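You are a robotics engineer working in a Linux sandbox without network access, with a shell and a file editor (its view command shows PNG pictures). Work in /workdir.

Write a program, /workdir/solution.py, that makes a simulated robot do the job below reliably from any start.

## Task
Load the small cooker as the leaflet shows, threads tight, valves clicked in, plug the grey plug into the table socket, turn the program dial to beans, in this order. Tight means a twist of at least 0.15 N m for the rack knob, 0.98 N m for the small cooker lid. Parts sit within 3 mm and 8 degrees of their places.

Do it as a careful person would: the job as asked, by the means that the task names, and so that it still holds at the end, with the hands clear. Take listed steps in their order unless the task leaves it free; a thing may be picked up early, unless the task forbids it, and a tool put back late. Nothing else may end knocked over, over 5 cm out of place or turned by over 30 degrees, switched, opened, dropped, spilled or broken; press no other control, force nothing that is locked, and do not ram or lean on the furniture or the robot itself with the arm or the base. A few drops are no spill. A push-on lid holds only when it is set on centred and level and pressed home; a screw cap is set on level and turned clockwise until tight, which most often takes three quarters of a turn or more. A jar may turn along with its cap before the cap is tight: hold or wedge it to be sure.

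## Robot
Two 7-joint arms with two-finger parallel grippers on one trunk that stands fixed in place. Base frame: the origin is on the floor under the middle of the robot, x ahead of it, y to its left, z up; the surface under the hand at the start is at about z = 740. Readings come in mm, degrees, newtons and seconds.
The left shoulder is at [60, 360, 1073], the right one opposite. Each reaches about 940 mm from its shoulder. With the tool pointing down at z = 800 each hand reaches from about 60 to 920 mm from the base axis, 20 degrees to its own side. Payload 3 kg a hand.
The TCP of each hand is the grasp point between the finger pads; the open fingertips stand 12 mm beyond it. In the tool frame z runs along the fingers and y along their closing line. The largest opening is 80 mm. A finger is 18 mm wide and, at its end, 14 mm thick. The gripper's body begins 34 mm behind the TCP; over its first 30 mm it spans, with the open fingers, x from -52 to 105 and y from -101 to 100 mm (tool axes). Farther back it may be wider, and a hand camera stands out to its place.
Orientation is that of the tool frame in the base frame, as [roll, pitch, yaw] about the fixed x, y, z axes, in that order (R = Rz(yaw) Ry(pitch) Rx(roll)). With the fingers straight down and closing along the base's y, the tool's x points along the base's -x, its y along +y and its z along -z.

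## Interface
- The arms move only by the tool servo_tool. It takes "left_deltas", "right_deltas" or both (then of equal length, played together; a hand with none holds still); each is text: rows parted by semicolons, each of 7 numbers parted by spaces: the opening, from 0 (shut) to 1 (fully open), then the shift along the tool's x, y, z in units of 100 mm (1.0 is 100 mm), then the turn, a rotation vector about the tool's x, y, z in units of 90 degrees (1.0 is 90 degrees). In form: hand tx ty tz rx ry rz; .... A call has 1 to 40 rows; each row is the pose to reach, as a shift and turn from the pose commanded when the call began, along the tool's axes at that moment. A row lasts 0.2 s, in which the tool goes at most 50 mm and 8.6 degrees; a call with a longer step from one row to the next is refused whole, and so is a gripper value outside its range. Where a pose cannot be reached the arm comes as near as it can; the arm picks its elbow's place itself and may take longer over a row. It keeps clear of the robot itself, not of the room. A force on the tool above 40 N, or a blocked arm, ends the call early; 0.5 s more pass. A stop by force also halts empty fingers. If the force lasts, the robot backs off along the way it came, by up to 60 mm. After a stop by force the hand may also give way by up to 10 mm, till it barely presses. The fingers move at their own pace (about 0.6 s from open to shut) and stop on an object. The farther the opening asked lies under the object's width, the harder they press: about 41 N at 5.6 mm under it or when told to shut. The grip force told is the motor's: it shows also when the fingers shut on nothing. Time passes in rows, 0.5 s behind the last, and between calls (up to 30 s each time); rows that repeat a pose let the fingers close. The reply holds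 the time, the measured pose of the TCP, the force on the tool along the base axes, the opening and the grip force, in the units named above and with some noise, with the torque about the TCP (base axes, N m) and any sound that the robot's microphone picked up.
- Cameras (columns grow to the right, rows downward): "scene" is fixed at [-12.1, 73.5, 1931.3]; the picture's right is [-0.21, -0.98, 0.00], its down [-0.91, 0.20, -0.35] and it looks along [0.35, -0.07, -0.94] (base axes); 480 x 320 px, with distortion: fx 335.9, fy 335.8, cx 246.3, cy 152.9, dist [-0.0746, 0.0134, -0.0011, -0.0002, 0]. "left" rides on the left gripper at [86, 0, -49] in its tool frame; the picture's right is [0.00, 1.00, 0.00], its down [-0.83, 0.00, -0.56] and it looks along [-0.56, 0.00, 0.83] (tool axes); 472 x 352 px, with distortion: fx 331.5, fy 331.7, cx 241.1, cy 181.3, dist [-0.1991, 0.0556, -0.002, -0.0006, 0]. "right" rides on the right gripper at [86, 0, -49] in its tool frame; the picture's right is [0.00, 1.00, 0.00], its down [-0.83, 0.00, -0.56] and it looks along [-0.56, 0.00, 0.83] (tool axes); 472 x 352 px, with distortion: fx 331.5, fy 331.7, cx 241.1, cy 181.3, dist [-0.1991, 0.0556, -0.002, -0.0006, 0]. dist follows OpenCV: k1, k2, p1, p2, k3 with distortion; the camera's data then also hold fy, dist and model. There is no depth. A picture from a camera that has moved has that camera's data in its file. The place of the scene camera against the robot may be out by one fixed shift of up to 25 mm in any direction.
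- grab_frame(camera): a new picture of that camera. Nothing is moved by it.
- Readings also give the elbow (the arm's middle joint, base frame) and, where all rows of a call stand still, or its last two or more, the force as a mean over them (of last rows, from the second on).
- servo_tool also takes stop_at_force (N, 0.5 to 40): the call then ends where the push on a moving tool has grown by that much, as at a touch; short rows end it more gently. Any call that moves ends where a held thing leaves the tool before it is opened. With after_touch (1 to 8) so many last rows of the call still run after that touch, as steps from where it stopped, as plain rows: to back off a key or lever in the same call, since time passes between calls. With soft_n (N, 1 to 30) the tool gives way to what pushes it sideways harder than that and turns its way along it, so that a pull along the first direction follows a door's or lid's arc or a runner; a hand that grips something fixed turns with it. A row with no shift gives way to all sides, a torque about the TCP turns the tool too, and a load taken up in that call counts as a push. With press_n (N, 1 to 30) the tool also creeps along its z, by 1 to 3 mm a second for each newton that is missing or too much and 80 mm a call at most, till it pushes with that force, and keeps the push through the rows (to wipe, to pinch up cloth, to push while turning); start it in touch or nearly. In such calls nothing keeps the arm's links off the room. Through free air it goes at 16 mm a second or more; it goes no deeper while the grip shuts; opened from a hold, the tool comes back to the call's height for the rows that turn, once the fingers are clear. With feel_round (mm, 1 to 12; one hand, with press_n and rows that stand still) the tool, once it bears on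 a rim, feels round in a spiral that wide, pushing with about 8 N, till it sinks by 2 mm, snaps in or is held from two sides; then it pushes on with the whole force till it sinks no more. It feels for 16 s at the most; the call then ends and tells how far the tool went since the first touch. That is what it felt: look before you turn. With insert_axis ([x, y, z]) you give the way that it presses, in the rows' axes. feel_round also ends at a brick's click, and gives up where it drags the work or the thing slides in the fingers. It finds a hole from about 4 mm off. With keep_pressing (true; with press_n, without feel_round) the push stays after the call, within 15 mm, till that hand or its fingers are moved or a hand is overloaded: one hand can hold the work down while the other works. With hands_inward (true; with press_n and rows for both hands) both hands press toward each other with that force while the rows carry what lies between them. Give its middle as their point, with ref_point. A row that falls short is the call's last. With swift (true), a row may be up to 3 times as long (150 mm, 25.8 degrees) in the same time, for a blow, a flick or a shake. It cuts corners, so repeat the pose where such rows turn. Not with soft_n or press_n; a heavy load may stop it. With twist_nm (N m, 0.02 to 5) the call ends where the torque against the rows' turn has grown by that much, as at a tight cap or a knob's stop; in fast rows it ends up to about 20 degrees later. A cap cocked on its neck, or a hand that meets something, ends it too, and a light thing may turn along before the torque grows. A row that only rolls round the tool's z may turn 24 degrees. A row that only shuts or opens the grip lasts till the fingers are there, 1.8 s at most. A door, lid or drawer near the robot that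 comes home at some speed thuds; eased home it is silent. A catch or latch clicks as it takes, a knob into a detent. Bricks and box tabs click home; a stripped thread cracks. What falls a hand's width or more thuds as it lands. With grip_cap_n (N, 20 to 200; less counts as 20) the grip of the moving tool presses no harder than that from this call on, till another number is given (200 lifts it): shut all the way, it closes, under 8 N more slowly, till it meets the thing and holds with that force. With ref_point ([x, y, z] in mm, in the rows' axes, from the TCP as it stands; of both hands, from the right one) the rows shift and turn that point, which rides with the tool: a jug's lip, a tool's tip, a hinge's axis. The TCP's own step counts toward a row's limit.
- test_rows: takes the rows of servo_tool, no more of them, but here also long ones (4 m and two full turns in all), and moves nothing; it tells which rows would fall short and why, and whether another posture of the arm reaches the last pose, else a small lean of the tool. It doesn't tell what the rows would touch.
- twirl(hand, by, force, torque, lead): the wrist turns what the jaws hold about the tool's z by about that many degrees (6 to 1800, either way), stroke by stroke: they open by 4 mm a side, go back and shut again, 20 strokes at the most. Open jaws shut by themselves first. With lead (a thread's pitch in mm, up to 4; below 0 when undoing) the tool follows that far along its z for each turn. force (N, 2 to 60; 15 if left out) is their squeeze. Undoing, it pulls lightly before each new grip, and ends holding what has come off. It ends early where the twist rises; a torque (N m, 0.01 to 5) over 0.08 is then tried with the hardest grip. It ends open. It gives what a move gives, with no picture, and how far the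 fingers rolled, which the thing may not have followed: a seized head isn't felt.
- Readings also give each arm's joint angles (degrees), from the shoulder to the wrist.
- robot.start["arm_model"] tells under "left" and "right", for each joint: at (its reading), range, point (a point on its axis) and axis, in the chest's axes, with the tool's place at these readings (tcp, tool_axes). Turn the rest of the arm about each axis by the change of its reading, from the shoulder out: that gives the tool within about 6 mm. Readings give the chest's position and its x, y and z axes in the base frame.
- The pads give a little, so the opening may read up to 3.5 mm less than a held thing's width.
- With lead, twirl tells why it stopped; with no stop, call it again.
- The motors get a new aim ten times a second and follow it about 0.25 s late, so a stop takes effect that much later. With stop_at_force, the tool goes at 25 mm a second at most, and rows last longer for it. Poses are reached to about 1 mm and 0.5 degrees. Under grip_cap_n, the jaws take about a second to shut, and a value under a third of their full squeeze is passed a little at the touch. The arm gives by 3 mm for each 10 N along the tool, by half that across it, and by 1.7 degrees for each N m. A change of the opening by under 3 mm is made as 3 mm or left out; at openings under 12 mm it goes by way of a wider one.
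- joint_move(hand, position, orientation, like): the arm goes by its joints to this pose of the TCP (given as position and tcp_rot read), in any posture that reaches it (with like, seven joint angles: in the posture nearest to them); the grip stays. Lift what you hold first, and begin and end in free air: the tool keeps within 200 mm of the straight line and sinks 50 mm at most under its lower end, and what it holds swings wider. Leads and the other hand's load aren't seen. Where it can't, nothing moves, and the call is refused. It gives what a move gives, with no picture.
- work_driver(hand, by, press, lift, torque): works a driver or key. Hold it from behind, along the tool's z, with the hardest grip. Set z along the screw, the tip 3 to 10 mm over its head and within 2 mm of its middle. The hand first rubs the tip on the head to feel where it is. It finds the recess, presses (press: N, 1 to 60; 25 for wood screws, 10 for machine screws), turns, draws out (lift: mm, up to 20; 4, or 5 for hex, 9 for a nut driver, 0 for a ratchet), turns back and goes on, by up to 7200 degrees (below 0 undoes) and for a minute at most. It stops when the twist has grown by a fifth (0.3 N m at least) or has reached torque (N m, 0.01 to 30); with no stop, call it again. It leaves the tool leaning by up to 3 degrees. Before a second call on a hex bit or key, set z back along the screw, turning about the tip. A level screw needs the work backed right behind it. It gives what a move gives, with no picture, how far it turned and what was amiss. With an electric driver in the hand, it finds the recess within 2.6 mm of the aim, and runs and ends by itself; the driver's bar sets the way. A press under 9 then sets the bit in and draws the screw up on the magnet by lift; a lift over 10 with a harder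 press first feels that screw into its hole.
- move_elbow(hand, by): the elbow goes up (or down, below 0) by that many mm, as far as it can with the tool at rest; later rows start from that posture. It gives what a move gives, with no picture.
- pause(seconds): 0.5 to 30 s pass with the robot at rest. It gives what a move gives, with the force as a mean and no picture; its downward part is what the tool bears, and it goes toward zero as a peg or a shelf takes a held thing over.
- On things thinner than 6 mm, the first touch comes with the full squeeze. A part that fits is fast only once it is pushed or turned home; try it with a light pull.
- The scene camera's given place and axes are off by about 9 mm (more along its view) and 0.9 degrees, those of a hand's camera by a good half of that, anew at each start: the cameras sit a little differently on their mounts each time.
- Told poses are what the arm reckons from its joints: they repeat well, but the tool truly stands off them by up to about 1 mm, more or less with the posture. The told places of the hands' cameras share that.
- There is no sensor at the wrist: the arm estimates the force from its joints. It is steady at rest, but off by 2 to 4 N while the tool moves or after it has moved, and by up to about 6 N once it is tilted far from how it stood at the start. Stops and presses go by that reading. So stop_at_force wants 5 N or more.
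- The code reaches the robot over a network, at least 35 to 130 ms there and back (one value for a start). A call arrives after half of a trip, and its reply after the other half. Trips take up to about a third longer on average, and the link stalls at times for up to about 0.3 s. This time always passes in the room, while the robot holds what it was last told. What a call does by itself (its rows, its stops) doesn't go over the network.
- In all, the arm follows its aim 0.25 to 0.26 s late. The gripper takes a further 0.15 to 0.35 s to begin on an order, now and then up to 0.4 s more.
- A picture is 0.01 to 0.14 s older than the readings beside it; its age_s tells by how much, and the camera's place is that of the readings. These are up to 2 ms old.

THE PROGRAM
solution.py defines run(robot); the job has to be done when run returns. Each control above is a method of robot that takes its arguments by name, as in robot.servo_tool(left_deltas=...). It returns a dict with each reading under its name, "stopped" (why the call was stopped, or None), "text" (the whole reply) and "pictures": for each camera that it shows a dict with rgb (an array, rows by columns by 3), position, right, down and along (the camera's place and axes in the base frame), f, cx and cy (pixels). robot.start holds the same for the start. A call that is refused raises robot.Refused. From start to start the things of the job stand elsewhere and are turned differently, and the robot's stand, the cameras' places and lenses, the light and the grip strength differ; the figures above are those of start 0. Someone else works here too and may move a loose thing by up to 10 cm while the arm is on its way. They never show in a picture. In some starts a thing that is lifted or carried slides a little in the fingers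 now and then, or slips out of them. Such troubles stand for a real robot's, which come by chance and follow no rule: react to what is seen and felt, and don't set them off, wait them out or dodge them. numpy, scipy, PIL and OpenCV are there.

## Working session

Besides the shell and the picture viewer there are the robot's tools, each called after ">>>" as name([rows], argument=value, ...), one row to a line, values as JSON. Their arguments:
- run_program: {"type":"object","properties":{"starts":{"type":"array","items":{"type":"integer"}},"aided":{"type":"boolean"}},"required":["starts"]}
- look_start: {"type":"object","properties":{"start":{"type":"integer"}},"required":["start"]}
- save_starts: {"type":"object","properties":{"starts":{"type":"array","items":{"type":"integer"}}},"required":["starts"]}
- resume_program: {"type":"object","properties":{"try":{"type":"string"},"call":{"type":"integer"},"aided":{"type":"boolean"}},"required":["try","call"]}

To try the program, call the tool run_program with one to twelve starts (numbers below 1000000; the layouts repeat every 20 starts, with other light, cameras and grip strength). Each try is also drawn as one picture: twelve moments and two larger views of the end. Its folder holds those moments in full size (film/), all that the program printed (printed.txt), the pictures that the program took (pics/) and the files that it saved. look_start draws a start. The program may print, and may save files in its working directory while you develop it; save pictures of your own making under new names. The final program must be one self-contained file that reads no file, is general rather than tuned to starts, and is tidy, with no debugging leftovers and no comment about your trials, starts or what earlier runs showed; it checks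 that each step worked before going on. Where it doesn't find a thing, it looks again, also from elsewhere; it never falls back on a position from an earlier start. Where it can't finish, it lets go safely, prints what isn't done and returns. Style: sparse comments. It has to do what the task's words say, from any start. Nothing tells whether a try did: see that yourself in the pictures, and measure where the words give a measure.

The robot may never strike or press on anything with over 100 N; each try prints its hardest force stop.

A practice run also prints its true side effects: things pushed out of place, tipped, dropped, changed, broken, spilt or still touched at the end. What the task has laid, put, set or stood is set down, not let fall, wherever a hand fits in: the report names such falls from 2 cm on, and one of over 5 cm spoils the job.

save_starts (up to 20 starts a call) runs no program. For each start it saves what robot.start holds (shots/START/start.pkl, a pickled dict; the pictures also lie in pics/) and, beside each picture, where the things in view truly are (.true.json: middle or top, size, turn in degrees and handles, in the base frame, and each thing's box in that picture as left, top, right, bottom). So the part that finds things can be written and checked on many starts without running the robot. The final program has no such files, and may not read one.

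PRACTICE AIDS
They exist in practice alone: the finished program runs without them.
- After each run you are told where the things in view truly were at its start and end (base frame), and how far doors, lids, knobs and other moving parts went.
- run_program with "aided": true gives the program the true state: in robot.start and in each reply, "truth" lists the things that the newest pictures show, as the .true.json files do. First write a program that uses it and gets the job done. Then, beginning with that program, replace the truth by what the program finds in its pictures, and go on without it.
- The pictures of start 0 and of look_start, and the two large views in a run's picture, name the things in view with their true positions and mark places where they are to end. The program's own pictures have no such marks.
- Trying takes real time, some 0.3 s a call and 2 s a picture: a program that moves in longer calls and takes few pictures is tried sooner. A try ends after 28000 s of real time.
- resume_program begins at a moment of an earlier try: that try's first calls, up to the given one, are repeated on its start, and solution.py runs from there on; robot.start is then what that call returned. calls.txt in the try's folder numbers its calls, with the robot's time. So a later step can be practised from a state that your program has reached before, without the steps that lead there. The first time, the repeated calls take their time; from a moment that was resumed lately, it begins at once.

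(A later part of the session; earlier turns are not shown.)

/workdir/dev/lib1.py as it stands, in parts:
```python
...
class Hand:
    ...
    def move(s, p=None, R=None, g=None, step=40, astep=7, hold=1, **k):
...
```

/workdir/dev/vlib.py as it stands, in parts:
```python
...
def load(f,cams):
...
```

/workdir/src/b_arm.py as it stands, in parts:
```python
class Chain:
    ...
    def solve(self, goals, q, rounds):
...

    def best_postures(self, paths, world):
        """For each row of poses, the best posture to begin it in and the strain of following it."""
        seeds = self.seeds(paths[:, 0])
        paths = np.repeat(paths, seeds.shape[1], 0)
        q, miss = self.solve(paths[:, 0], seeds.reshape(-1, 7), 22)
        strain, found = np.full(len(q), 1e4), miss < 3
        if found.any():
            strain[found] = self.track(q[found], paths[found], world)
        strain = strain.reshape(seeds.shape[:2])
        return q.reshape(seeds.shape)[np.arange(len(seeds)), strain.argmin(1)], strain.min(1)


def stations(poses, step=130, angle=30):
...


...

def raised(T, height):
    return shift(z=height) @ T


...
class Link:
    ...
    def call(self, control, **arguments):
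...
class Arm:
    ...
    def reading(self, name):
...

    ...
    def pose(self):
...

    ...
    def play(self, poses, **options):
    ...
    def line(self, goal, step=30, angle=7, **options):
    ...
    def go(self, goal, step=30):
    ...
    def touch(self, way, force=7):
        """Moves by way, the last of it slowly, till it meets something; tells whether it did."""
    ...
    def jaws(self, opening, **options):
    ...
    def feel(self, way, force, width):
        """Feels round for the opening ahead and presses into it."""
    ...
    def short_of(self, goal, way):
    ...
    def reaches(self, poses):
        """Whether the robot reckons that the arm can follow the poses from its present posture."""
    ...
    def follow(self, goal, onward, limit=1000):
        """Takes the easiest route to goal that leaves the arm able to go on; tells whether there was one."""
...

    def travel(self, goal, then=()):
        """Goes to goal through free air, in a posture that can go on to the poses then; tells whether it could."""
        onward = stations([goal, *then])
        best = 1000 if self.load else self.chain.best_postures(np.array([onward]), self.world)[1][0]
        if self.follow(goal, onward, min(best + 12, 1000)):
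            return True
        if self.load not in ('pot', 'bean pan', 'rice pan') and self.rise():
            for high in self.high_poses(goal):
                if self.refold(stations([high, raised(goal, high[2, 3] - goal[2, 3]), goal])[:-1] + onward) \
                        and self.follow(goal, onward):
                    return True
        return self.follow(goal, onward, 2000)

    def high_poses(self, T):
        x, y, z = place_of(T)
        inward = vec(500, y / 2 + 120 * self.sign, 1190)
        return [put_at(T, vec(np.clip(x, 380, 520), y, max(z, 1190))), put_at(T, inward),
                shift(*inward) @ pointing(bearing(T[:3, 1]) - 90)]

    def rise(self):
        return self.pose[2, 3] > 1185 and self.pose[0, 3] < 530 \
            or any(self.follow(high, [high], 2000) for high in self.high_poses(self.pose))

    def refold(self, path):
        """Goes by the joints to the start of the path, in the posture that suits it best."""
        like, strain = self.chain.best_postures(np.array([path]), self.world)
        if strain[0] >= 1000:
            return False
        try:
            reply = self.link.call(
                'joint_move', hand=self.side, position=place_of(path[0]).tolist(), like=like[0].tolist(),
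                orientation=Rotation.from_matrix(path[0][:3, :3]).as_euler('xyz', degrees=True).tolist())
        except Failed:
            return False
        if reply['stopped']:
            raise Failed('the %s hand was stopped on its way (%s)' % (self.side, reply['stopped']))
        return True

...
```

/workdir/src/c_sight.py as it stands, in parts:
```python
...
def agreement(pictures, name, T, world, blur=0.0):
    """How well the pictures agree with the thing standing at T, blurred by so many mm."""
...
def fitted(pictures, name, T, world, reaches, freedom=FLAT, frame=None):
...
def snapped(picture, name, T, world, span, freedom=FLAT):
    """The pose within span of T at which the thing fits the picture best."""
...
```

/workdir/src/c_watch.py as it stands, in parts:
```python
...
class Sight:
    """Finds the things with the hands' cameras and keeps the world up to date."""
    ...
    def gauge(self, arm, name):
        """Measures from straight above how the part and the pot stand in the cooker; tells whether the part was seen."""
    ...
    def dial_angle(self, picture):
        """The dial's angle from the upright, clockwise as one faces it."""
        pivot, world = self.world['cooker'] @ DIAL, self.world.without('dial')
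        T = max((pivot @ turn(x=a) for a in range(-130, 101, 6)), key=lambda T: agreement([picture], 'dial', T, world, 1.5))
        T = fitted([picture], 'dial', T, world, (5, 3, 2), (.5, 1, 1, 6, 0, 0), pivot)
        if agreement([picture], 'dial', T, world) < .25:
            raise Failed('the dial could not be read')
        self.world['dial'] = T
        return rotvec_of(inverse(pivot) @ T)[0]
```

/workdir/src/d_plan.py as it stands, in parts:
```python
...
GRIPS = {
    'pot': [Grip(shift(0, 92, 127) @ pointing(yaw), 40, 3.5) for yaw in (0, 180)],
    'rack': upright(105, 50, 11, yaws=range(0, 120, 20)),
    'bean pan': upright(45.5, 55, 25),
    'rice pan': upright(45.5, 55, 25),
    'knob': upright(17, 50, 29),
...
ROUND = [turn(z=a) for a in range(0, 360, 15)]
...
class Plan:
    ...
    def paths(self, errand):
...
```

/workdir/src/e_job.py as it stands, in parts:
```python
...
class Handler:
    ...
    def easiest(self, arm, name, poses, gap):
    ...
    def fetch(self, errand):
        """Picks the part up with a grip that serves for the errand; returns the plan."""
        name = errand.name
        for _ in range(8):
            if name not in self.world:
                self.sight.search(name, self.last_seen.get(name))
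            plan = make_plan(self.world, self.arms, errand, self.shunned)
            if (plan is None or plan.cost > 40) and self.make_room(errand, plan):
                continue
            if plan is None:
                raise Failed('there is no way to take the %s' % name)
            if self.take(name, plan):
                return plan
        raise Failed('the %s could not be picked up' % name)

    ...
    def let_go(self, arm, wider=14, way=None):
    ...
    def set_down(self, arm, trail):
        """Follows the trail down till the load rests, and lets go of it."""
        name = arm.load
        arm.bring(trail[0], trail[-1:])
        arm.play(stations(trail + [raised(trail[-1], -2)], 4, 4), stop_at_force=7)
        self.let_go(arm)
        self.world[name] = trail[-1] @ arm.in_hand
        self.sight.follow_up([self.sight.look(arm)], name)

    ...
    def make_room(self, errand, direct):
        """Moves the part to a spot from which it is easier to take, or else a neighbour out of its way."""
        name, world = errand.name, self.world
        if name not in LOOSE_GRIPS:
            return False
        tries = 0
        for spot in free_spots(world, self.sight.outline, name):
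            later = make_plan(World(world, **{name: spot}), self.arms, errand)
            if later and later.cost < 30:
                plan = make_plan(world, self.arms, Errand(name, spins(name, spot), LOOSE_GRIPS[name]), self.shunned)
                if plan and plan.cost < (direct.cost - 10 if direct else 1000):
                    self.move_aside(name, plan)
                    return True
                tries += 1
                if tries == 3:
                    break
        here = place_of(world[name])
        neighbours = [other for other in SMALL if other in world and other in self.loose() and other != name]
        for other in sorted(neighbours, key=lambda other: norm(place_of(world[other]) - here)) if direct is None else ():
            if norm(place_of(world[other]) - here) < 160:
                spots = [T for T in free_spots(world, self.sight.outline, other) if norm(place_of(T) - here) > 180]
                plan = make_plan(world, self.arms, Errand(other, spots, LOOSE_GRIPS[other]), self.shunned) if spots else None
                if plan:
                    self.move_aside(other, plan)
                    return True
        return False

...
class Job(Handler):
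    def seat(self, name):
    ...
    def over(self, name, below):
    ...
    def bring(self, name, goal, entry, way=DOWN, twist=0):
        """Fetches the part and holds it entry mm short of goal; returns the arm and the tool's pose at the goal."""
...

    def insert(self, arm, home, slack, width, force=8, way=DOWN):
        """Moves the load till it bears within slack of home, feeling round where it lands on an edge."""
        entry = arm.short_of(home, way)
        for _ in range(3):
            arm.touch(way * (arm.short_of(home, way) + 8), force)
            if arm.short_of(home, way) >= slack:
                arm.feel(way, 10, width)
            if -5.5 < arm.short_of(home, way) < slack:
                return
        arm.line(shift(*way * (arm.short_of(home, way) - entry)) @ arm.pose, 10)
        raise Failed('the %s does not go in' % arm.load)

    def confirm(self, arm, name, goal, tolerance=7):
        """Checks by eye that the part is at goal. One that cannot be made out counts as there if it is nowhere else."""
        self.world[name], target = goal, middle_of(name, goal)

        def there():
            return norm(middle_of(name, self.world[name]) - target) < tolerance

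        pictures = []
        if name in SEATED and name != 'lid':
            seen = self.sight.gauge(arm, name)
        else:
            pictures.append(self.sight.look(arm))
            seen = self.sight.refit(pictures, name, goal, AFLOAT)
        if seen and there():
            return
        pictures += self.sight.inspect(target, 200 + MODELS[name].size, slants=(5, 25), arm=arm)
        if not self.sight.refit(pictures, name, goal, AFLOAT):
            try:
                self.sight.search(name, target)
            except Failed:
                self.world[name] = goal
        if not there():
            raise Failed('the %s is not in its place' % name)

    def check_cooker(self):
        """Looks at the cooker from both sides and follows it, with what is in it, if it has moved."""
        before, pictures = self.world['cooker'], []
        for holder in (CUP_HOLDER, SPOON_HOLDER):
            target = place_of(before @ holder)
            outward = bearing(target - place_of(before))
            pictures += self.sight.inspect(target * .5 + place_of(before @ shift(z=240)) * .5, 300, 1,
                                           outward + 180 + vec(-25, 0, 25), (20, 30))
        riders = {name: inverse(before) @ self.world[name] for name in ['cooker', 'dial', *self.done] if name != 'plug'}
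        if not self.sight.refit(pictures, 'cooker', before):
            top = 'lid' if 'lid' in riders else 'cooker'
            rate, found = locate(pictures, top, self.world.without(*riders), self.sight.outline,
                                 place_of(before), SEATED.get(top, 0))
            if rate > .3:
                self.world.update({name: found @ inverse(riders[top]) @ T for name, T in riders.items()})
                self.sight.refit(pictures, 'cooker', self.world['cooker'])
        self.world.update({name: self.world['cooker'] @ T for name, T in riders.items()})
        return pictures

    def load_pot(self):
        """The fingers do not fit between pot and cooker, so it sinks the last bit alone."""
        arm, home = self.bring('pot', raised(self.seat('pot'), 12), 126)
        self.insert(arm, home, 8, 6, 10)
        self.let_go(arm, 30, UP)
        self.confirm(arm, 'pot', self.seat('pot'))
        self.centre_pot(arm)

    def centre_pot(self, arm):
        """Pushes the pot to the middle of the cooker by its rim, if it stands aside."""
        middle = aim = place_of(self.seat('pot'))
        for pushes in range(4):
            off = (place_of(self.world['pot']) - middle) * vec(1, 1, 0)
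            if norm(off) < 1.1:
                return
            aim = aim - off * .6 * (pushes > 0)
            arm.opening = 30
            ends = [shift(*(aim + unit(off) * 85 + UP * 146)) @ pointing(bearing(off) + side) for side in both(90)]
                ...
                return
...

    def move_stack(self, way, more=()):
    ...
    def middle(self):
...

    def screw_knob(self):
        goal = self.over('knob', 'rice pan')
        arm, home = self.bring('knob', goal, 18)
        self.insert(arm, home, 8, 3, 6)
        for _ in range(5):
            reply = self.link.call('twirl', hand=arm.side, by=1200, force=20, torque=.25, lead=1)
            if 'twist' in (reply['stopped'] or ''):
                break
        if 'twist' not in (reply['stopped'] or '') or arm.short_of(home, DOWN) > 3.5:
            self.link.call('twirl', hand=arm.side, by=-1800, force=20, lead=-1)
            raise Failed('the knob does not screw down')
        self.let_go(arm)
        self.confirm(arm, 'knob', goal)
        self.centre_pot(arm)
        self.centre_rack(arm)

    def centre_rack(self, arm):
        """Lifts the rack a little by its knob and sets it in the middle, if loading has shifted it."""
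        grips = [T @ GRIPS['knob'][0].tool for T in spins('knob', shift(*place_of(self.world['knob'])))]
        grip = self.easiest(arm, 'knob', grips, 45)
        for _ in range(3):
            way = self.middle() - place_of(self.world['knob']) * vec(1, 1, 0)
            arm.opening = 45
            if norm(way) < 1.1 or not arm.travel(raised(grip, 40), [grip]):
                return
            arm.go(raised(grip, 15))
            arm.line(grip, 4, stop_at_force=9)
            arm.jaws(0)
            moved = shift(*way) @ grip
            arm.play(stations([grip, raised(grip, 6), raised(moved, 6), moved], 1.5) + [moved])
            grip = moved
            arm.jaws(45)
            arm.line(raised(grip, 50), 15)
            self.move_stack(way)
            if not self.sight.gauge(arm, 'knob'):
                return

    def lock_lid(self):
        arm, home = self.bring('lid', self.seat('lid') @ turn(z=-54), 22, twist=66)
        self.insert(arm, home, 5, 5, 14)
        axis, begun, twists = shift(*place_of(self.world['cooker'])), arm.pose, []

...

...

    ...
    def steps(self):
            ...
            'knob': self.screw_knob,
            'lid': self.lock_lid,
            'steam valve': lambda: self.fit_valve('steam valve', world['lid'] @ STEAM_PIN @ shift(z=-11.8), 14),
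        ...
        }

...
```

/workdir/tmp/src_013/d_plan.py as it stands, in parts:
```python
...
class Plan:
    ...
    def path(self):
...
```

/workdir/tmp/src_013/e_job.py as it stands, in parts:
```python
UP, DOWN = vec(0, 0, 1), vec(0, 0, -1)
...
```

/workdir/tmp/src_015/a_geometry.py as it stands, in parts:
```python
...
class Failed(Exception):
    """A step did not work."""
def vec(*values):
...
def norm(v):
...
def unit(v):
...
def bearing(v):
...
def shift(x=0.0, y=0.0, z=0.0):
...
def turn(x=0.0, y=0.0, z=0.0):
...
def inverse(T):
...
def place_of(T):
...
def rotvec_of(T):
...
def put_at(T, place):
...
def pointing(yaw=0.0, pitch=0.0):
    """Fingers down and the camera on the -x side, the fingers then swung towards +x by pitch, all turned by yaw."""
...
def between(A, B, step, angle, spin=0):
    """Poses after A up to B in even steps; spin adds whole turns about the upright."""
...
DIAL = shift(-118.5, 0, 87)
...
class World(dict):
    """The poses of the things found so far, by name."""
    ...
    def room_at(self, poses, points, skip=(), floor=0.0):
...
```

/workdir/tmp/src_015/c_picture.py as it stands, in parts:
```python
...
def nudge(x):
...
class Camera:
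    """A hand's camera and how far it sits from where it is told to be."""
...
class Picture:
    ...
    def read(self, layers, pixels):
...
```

```bash
cd /workdir && cp -r src tmp/src_016 && python - <<'EOF'
def sub(path, old, new, count=1):
    s=open(path).read()
    assert s.count(old)>=1, (path, old)
    open(path,'w').write(s.replace(old,new,count))
def cut(path, a, b, new):
    s=open(path).read(); i=s.index(a); j=s.index(b,i)
    open(path,'w').write(s[:i]+new+s[j:])
J='src/e_job.py'; A='src/b_arm.py'
cut(A,"    def travel(self, goal, then=()):","    def high_poses(",'''    def travel(self, goal, then=()):
        """Goes to goal through free air, in a posture that can go on to the poses then; tells whether it could."""
        onward = stations([goal, *then])
        best = 1000 if self.load else self.chain.best_postures(np.array([onward]), self.world)[1][0]
        for _ in range(3):
            if self.follow(goal, onward, min(best + 12, 1000)):
                return True
            if not self.ease():
                break
        if self.load not in ('pot', 'bean pan', 'rice pan') and self.rise():
            for high in self.high_poses(goal):
                if self.refold(stations([high, raised(goal, high[2, 3] - goal[2, 3]), goal]), onward) \\
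                        and self.follow(goal, onward):
                    return True
        return self.follow(goal, onward, 2000)

    def ease(self):
        """Makes a short move that takes the arm out of an awkward posture; tells whether there was such a move."""
        start, points, now = self.pose, self.points(), self.reading('joint angles')[None]
        needed = min(self.world.room_at([start], points, floor=15)[0], 12) - 3
        ways = [between(start, shift(*unit(vec(*way)) * 70) @ start, 18, 8)
                for way in itertools.product((-1, 0, 1), (-1, 0, 1), (0, 1)) if any(way)]
        ways = [way for way in ways if self.world.room_at(way, points, floor=15).min() >= needed]
        if not ways:
            return False
        q, miss = self.chain.solve(np.array([way[-1] for way in ways]), np.repeat(now, len(ways), 0), 12)
        gains = self.chain.strain(now, self.world) - self.chain.strain(q, self.world) - 1000 * (miss > 3)
        for i in np.argsort(-gains)[:4]:
            if gains[i] > 4 and self.reaches(ways[i]):
                return not self.play(ways[i])['stopped']
        return False

''')
cut(A,"    def refold(self, path):","        try:\n            reply = self.link.call(\n                'joint_move'",'''    def refold(self, path, onward):
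        """Goes by the joints to the start of the path, in the posture that suits it and the way onward best."""
        last = self.chain.best_postures(np.array([onward]), self.world)[0]
        for T in path[::-1]:
            last = self.chain.solve(T, last, 8)[0]
        like, strain = self.chain.best_postures(np.array([path + onward[1:]]), self.world, last)
        if strain[0] >= 1000:
            return False
''')
sub(A,'''    def best_postures(self, paths, world):''','''    def best_postures(self, paths, world, hints=None):''')
sub(A,'''        seeds = self.seeds(paths[:, 0])
''','''        seeds = self.seeds(paths[:, 0])
        if hints is not None:
            seeds = np.hstack([seeds, hints[:, None]])
''')
sub(A,'''def raised(T, height):''','''def upright_at(place, T):
    """The tool's pose at place that points straight down and keeps the heading of T."""
    return shift(*place) @ pointing(bearing(T[:3, 1]) - 90)


def raised(T, height):''')
sub(A,'''        return [put_at(T, vec(np.clip(x, 380, 520), y, max(z, 1190))), put_at(T, inward),
                shift(*inward) @ pointing(bearing(T[:3, 1]) - 90)]''','''        return [put_at(T, vec(np.clip(x, 380, 520), y, max(z, 1190))), put_at(T, inward), upright_at(inward, T)]''')

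cut(J,"    def screw_knob(self):","    def lock_lid(",'''    def screw_knob(self):
        goal = self.over('knob', 'rice pan')
        arm, home = self.bring('knob', goal, 18)
        self.insert(arm, home, 8, 3, 6)
        start = arm.pose[2, 3]
        for turns in range(1, 12):
            reply = self.link.call('twirl', hand=arm.side, by=360, force=20, torque=.25, lead=1)
            arm.opening, tight = arm.gap, 'twist' in (reply['stopped'] or '')
            if tight:
                break
            arm.line(upright_at(self.middle() + UP * max(start - turns, home[2, 3]), arm.pose), 2)
        if not tight or turns < 5:
            self.unscrew_knob(arm)
            raise Failed('the knob does not screw down')
        self.let_go(arm)
        self.confirm(arm, 'knob', goal)

    def unscrew_knob(self, arm):
        for _ in range(4):
            self.link.call('twirl', hand=arm.side, by=-1800, force=20, lead=-1)
            if arm.gap < arm.width + 4:
                arm.opening = 0
                return
        self.let_go(arm)

    def centre_stack(self):
        """Loading may have shifted the pot in the cooker and the rack in the pot."""
        arm = min(self.arms, key=lambda arm: norm(place_of(arm.pose) - place_of(self.seat('knob'))))
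        if not self.sight.gauge(arm, 'knob'):
            return
        self.centre_pot(arm)
        self.centre_rack(arm)
        pot, knob, cooker = (self.world[name][:2, 3] for name in ('pot', 'knob', 'cooker'))
        if max(norm(pot - cooker), norm(knob - cooker), norm(knob - pot)) > 2.8:
            raise Failed('the pot and the rack are not in the middle')

    def centre_rack(self, arm):
        """Lifts the rack a little by its knob and sets it in the middle, if it stands aside."""
        tools = [S @ GRIPS['knob'][0].tool for S in ROUND]
        grip = self.easiest(arm, 'knob', [self.seat('knob') @ tool for tool in tools], 45)
        aim = self.middle()
        for moves in range(4):
            knob = place_of(self.world['knob']) * vec(1, 1, 0)
            off = knob - self.middle()
            grip, arm.opening = put_at(grip, knob + UP * grip[2, 3]), 45
            if norm(off) < 1.5 or not arm.travel(raised(grip, 40), [grip]):
                return
            aim = aim - off * .5 * (moves > 0)
            arm.go(raised(grip, 15))
            arm.line(grip, 4, stop_at_force=9)
            arm.jaws(0, grip_cap_n=30)
            moved = shift(*(aim - knob)) @ grip
            arm.play(stations([grip, raised(grip, 11), raised(grip, 11), raised(moved, 11), raised(moved, 11), moved], 2)
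                     + [moved] * 2)
            arm.jaws(45, grip_cap_n=200)
            arm.line(raised(moved, 50), 15)
            self.move_stack(-off)
            if not self.sight.gauge(arm, 'knob'):
                return

''')
sub(J,"""            'lid': self.lock_lid,""","""            'centring': self.centre_stack,
            'lid': self.lock_lid,""")
sub(J,"""for name in ['cooker', 'dial', *self.done] if name != 'plug'}""","""for name in ['cooker', 'dial', *self.done]
                  if name in self.world and name != 'plug'}""")
sub(J,"""        self.insert(arm, home, 8, 6, 10)
        self.let_go(arm, 30, UP)""","""        self.insert(arm, home, 8, 6, 10)
        arm.line(raised(arm.pose, 1.5))
        self.let_go(arm, 30, UP)""")
sub(J,"""4, 4), stop_at_force=7)
        self.let_go(arm)""","""4, 4), stop_at_force=7)
        arm.line(raised(arm.pose, 1.5))
        self.let_go(arm)""")
sub(J,"""            if norm(off) < 1.1:
                return
            aim = aim - off * .6 * (pushes > 0)""","""            if norm(off) < 1.4:
                return
            aim = aim - off * .5 * (pushes > 0)""")
sub(J,"plan.cost > 40) and","plan.cost > 32) and")
sub(J,"if later and later.cost < 30:","if later and later.cost < 28:")
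cut(J,"    def insert(self","    def confirm(",'''    def insert(self, arm, home, slack, width, force=8, way=DOWN):
        """Moves the load till it bears within slack of home, feeling round where it lands on an edge."""
        entry = arm.pose
        for _ in range(3):
            arm.touch(way * (arm.short_of(home, way) + 8), force)
            if arm.short_of(home, way) >= slack:
                arm.feel(way, 10, width)
            if -5.5 < arm.short_of(home, way) < slack:
                return
            if norm(rotvec_of(inverse(entry) @ arm.pose)) > 6:
                break
        arm.line(shift(*way * arm.short_of(entry, way)) @ arm.pose, 10)
        raise Failed('the %s does not go in' % arm.load)

''')
cut('src/c_watch.py',"        T = max((pivot @ turn(x=a)","        self.world['dial'] = T",'''        poses = [snapped(picture, 'dial', pivot @ turn(x=a), world, 4, (2, 2, 2, 0, 0, 0)) for a in range(-126, 100, 9)]
        T = max(poses, key=lambda T: agreement([picture], 'dial', T, world, .7))
        T = fitted([picture], 'dial', T, world, (5, 3, 2), (2, 2, 2, 6, 0, 0), put_at(pivot, place_of(T)))
        if agreement([picture], 'dial', T, world) < .4:
            raise Failed('the dial could not be read')
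''')
EOF
cat > dev/v10.py <<'EOF'
exec(open('/workdir/dev/vlib.py').read())
Picture.features=_features
DEV['log']=open('/dev/null','w')
for f in sorted(glob.glob('/workdir/runs/016_start5[2357]/*_dial.pkl')+glob.glob('/workdir/runs/015_start4[138]/*_dial.pkl')):
    o=pickle.load(open(f,'rb')); cam=Camera(); cam.error=o['error']; cam.offset=nudge(o['error'])
    p=load(f,{o['side']:cam}); s=Sight.__new__(Sight); s.world=World(o['world']); t=time.time()
    tr=[x.get('now') for x in o['truth'] if 'dial' in x['name']]
    try: a=s.dial_angle(p)
    except Failed: a=999
    print(f[14:],'%.1f'%(a+120),tr,'rate %.2f'%agreement([p],'dial',s.world['dial'],s.world),(place_of(s.world['dial'])-place_of(s.world['cooker']@DIAL)).round(1),'%.1fs'%(time.time()-t))
EOF
export OMP_NUM_THREADS=1 OPENBLAS_NUM_THREADS=1; python dev/v10.py
```

```text
015_start41/351_dial.pkl -0.5 [0.0] rate 0.74 [-0.1 -0.6  1.6] 0.8s
015_start41/359_dial.pkl 75.3 [75.2] rate 0.65 [ 3.4  0.3 -3.3] 0.8s
015_start41/367_dial.pkl 164.9 [164.5] rate 0.64 [ 3.3 -1.  -3.1] 0.7s
015_start41/375_dial.pkl 211.0 [210.0] rate 0.80 [ 0.4 -0.2  0.7] 0.7s
015_start43/348_dial.pkl -0.1 [0.0] rate 0.73 [-0.1  0.   1.1] 0.7s
015_start43/356_dial.pkl 74.6 [74.7] rate 0.67 [-0.9  0.4  1.8] 0.8s
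015_start43/364_dial.pkl 165.3 [165.1] rate 0.63 [ 2.5 -0.1 -2. ] 0.7s
015_start43/372_dial.pkl 210.5 [210.0] rate 0.80 [0.1 0.6 0.5] 0.7s
015_start48/480_dial.pkl -0.6 [0.0] rate 0.70 [ 1.6  0.3 -0.8] 0.7s
015_start48/488_dial.pkl 74.8 [75.0] rate 0.68 [ 2.9  1.3 -2. ] 0.7s
015_start48/496_dial.pkl 165.4 [164.4] rate 0.64 [ 2.9 -0.1 -2.3] 0.7s
015_start48/505_dial.pkl 210.9 [210.0] rate 0.81 [0.7 0.4 0.3] 0.7s
016_start52/512_dial.pkl 0.7 [0.0] rate 0.76 [ 2.2 -0.6 -0.3] 0.7s
016_start52/520_dial.pkl 75.6 [75.1] rate 0.70 [ 2.8  0.  -1.3] 0.7s
016_start52/528_dial.pkl 167.2 [166.9] rate 0.72 [ 3.5 -0.9 -1.9] 0.7s
016_start52/536_dial.pkl 210.7 [210.0] rate 0.85 [ 0.8 -1.   0.8] 0.7s
016_start53/402_dial.pkl 0.3 [0.0] rate 0.65 [ 0.9  0.4 -1.5] 0.7s
016_start53/410_dial.pkl 75.1 [75.0] rate 0.70 [ 1.3  1.4 -1.5] 0.7s
016_start53/418_dial.pkl 165.2 [164.8] rate 0.69 [ 0.1  0.8 -0.2] 0.7s
016_start53/426_dial.pkl 212.7 [210.0] rate 0.72 [4.7 0.8 1.1] 0.7s
016_start55/414_dial.pkl -0.2 [0.0] rate 0.72 [ 1.9  0.6 -0. ] 0.7s
016_start55/422_dial.pkl 74.8 [74.9] rate 0.73 [1.5 1.1 0.5] 0.7s
016_start55/430_dial.pkl 166.2 [165.9] rate 0.69 [ 2.1  0.7 -0.1] 0.7s
016_start55/438_dial.pkl 210.8 [210.0] rate 0.78 [1.1 0.9 0.6] 0.7s
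016_start57/523_dial.pkl -0.1 [0.0] rate 0.75 [-3.9 -2.  -0.4] 0.7s
016_start57/531_dial.pkl 78.4 [78.6] rate 0.70 [-2.  -1.4 -2.9] 0.8s
016_start57/539_dial.pkl 175.0 [174.3] rate 0.71 [-1.7 -2.1 -2.5] 0.8s
016_start57/547_dial.pkl 189.4 [188.5] rate 0.78 [-2.2 -1.7 -2.7] 0.7s
```

```bash
cd /workdir && ls && wc -l src/*.py && cat dev/build.sh && cat dev/hooks.py
```

```text
__pycache__
dev
pics
runs
shots
solution.py
src
start0
tmp
truth_all.txt
  260 src/a_geometry.py
  327 src/b_arm.py
  141 src/c_models.py
  193 src/c_picture.py
  166 src/c_sight.py
  151 src/c_watch.py
  167 src/d_plan.py
  504 src/e_job.py
 1909 total
#!/bin/bash
cd /workdir; cat src/[a-z]_*.py "$@" > solution.py; python -m py_compile solution.py && wc -l solution.py


# ---------------- dev hooks (logging only: the truth is written to the log and never used)
import pickle, time, traceback
np.set_printoptions(precision=1, suppress=True, linewidth=200)
NAMES = {'small cooker': 'cooker', 'small inner pot': 'pot', 'pan rack': 'rack', 'rack knob': 'knob', 'small cooker lid': 'lid', 'rice spoon': 'spoon', 'grey plug': 'plug', 'table socket': 'socket', 'pin block': 'block', 'program dial': 'dial'}
TRUTH = {}; LOG = []; NCALL = [0]; DEV = {'step': 'start', 'fresh': set()}
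def note_truth(reply):
    for t in reply.get('truth') or []: TRUTH[NAMES.get(t['name'], t['name'])] = t
def true_pose(name):
    t = TRUTH[name]; c = vec(*t['centre']); yaw = t.get('yaw', 0); foot = shift(c[0], c[1], t.get('foot_top_z', [0])[0])
    lying = turn(y=-90)
    if name == 'cooker': return shift(2, 2) @ foot @ turn(z=yaw + 90)
    if name == 'dial': return shift(c[0] + 7, c[1], 827) @ turn(x=t.get('now', 0) - 120)
    if name in ('leaflet', 'block'): return shift(c[0], c[1], TABLE)
    if name == 'socket': return shift(c[0] - 11.5, c[1], TABLE)
    if name == 'plug': return foot @ turn(z=yaw + 90) @ shift(7.5)
    if name == 'spoon' and t['tilt'] > 60: return shift(*c) @ turn(z=yaw + 90) @ lying @ shift(z=-85)
    if name == 'float valve' and t['tilt'] > 60: return shift(*c) @ turn(z=yaw + 180) @ lying @ shift(z=-12)
    return foot @ turn(z=yaw)
def say(*a):
    print(*a, file=DEV['log'], flush=True)
def versus(name, T):
    if name not in DEV['fresh'] or T is None or name == 'leaflet': return 'at %s yaw %.0f' % (place_of(T), bearing(T[:3, 0])) if T is not None else ''
    t = TRUTH[name]; R = true_pose(name); m = vec(0, 0, {'float valve': 12, 'spoon': 85}.get(name, 0))
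    axis = 2 if lean_of(T) > 45 else 0
    return 'at %s err %s yaw %.1f/%.0f tilt %.1f/%s' % (place_of(T), carry(T, m) - carry(R, m), bearing(T[:3, axis]), bearing(R[:3, axis]), lean_of(T), t.get('tilt'))
_call = Link.call
def call(self, control, **a):
    NCALL[0] += 1; side = a.get('hand') or a.get('camera') or ('left' if 'left_deltas' in a else 'right')
    try: r = _call(self, control, **a)
    except Failed as e: say('#%d' % NCALL[0], side[0], e); raise
    if control == 'grab_frame':
        note_truth(r); DEV['fresh'] = {NAMES.get(t['name'], t['name']) for t in r.get('truth') or []}; DEV['shot'] = r
    elif control == 'test_rows':
        if 'short' in r['text']: say('#%d test' % NCALL[0], side[0], r['text'][r['text'].find('('):][:150])
    else:
        extra = [l for l in r['text'].split('\n') if l and not l.startswith(('left', 'right', 'chest', 'time_s'))]
        say('#%d t%.0f %s %s %s p%s r%s F%s M%s gap %s q%s %s' % (NCALL[0], r['time_s'], control[:6], side[0], {k: v for k, v in a.items() if not k.endswith('deltas') and k not in ('hand', 'position', 'orientation', 'like', 'insert_axis')} or '', r[side + '_position'], r[side + '_tcp_rot'], r[side + '_contact_force'], r[side + '_moment'], r[side + '_finger_gap'], np.round(r[side + '_joint angles']).astype(int).tolist(), ' | '.join(extra)))
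    return r
Link.call = call
def hook(cls, name):
    def deco(f):
        old = getattr(cls, name); setattr(cls, name, lambda self, *a, **k: f(old, self, *a, **k))
    return deco
@hook(Sight, 'look')
def _(old, s, arm):
    p = old(s, arm); r = DEV['shot']; p.file = name = '%03d_%s' % (NCALL[0], DEV['step'][:5].strip())
    pickle.dump(dict(pic=r['pictures'][arm.side], pose=arm.pose, gap=arm.gap, truth=r.get('truth'), side=arm.side, world=dict(s.world), error=s.cameras[arm].error.copy(), load=arm.load, in_hand=arm.in_hand), open(name + '.pkl', 'wb'))
    say('   look', name, arm.side[0]); return p
@hook(Sight, 'survey')
def _(old, s):
    t = time.time(); c = time.process_time(); old(s); DEV['fresh'] = set(TRUTH)
    say('SURVEY real %.0f cpu %.0f' % (time.time() - t, time.process_time() - c), [c.error for c in s.cameras.values()], 'missing', [k for k in HABITS if k not in s.world])
    for k in HABITS:
        if k in s.world: say('   ', k, versus(k, s.world[k]))
    pickle.dump((dict(s.world), s.outline), open('survey.pkl', 'wb'))
@hook(Sight, 'refit')
def _(old, s, pictures, name, T, *a):
    r = old(s, pictures, name, T, *a); F = s.world[name] if r else T
    say('   REFIT', name, r, 'rate %.2f share %.2f moved %s' % (agreement(pictures, name, F, s.world), max([p.features(name, F, s.world)[2] for p in pictures] + [0]), place_of(F) - place_of(T)), versus(name, F)); return r
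_locate = locate
def locate(pictures, name, *a, **k):
    r = _locate(pictures, name, *a, **k); say('   LOCATE', name, '%.2f' % r[0], versus(name, r[1]) if DEV['step'] != 'survey' else ''); return r
@hook(Sight, 'search')
def _(old, s, name, near=None):
    say('SEARCH', name, near); old(s, name, near)
@hook(Sight, 'dial_angle')
def _(old, s, p):
    a = old(s, p); say('   DIAL %.1f rate %.2f' % (a, agreement([p], 'dial', s.world['dial'], s.world)), TRUTH.get('dial', {}).get('now')); return a
@hook(Handler, 'take')
def _(old, s, name, p):
    say('PLAN', name, p.arm.side, '%.1f' % p.cost, place_of(p.take), place_of(p.leave), round(180 - lean_of(p.take))); r = old(s, name, p)
    if not r: say('TAKE FAILED')
    return r
_init = Failed.__init__
def _finit(s, *a):
    _init(s, *a)
    if 'log' in DEV: say('FAILURE', *a); print('retry', DEV['step'], *a)
Failed.__init__ = _finit
@hook(Sight, 'gauge')
def _(old, s, arm, name):
    r = old(s, arm, name); names = sorted({'pot', name}); c = place_of(s.world['cooker']); t = place_of(true_pose('cooker')) if TRUTH else c
    say('   GAUGE', r, *['%s %s true %s' % (n, (place_of(s.world[n]) - c)[:2], (place_of(true_pose(n)) - t)[:2] if n in TRUTH else '') for n in names]); return r
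@hook(Job, 'attempt')
def _(old, s, name, step):
    DEV['step'] = name; say('STEP', name, 'real %.0f cpu %.0f' % (time.time() - DEV['t0'], time.process_time())); old(s, name, step)
def run(robot):
    DEV['log'] = open('log.txt', 'w'); DEV['t0'] = time.time()
    try: Job(robot).run()
    except Exception: say(traceback.format_exc()); raise
    say('END real %.0f cpu %.0f' % (time.time() - DEV['t0'], time.process_time()))
```

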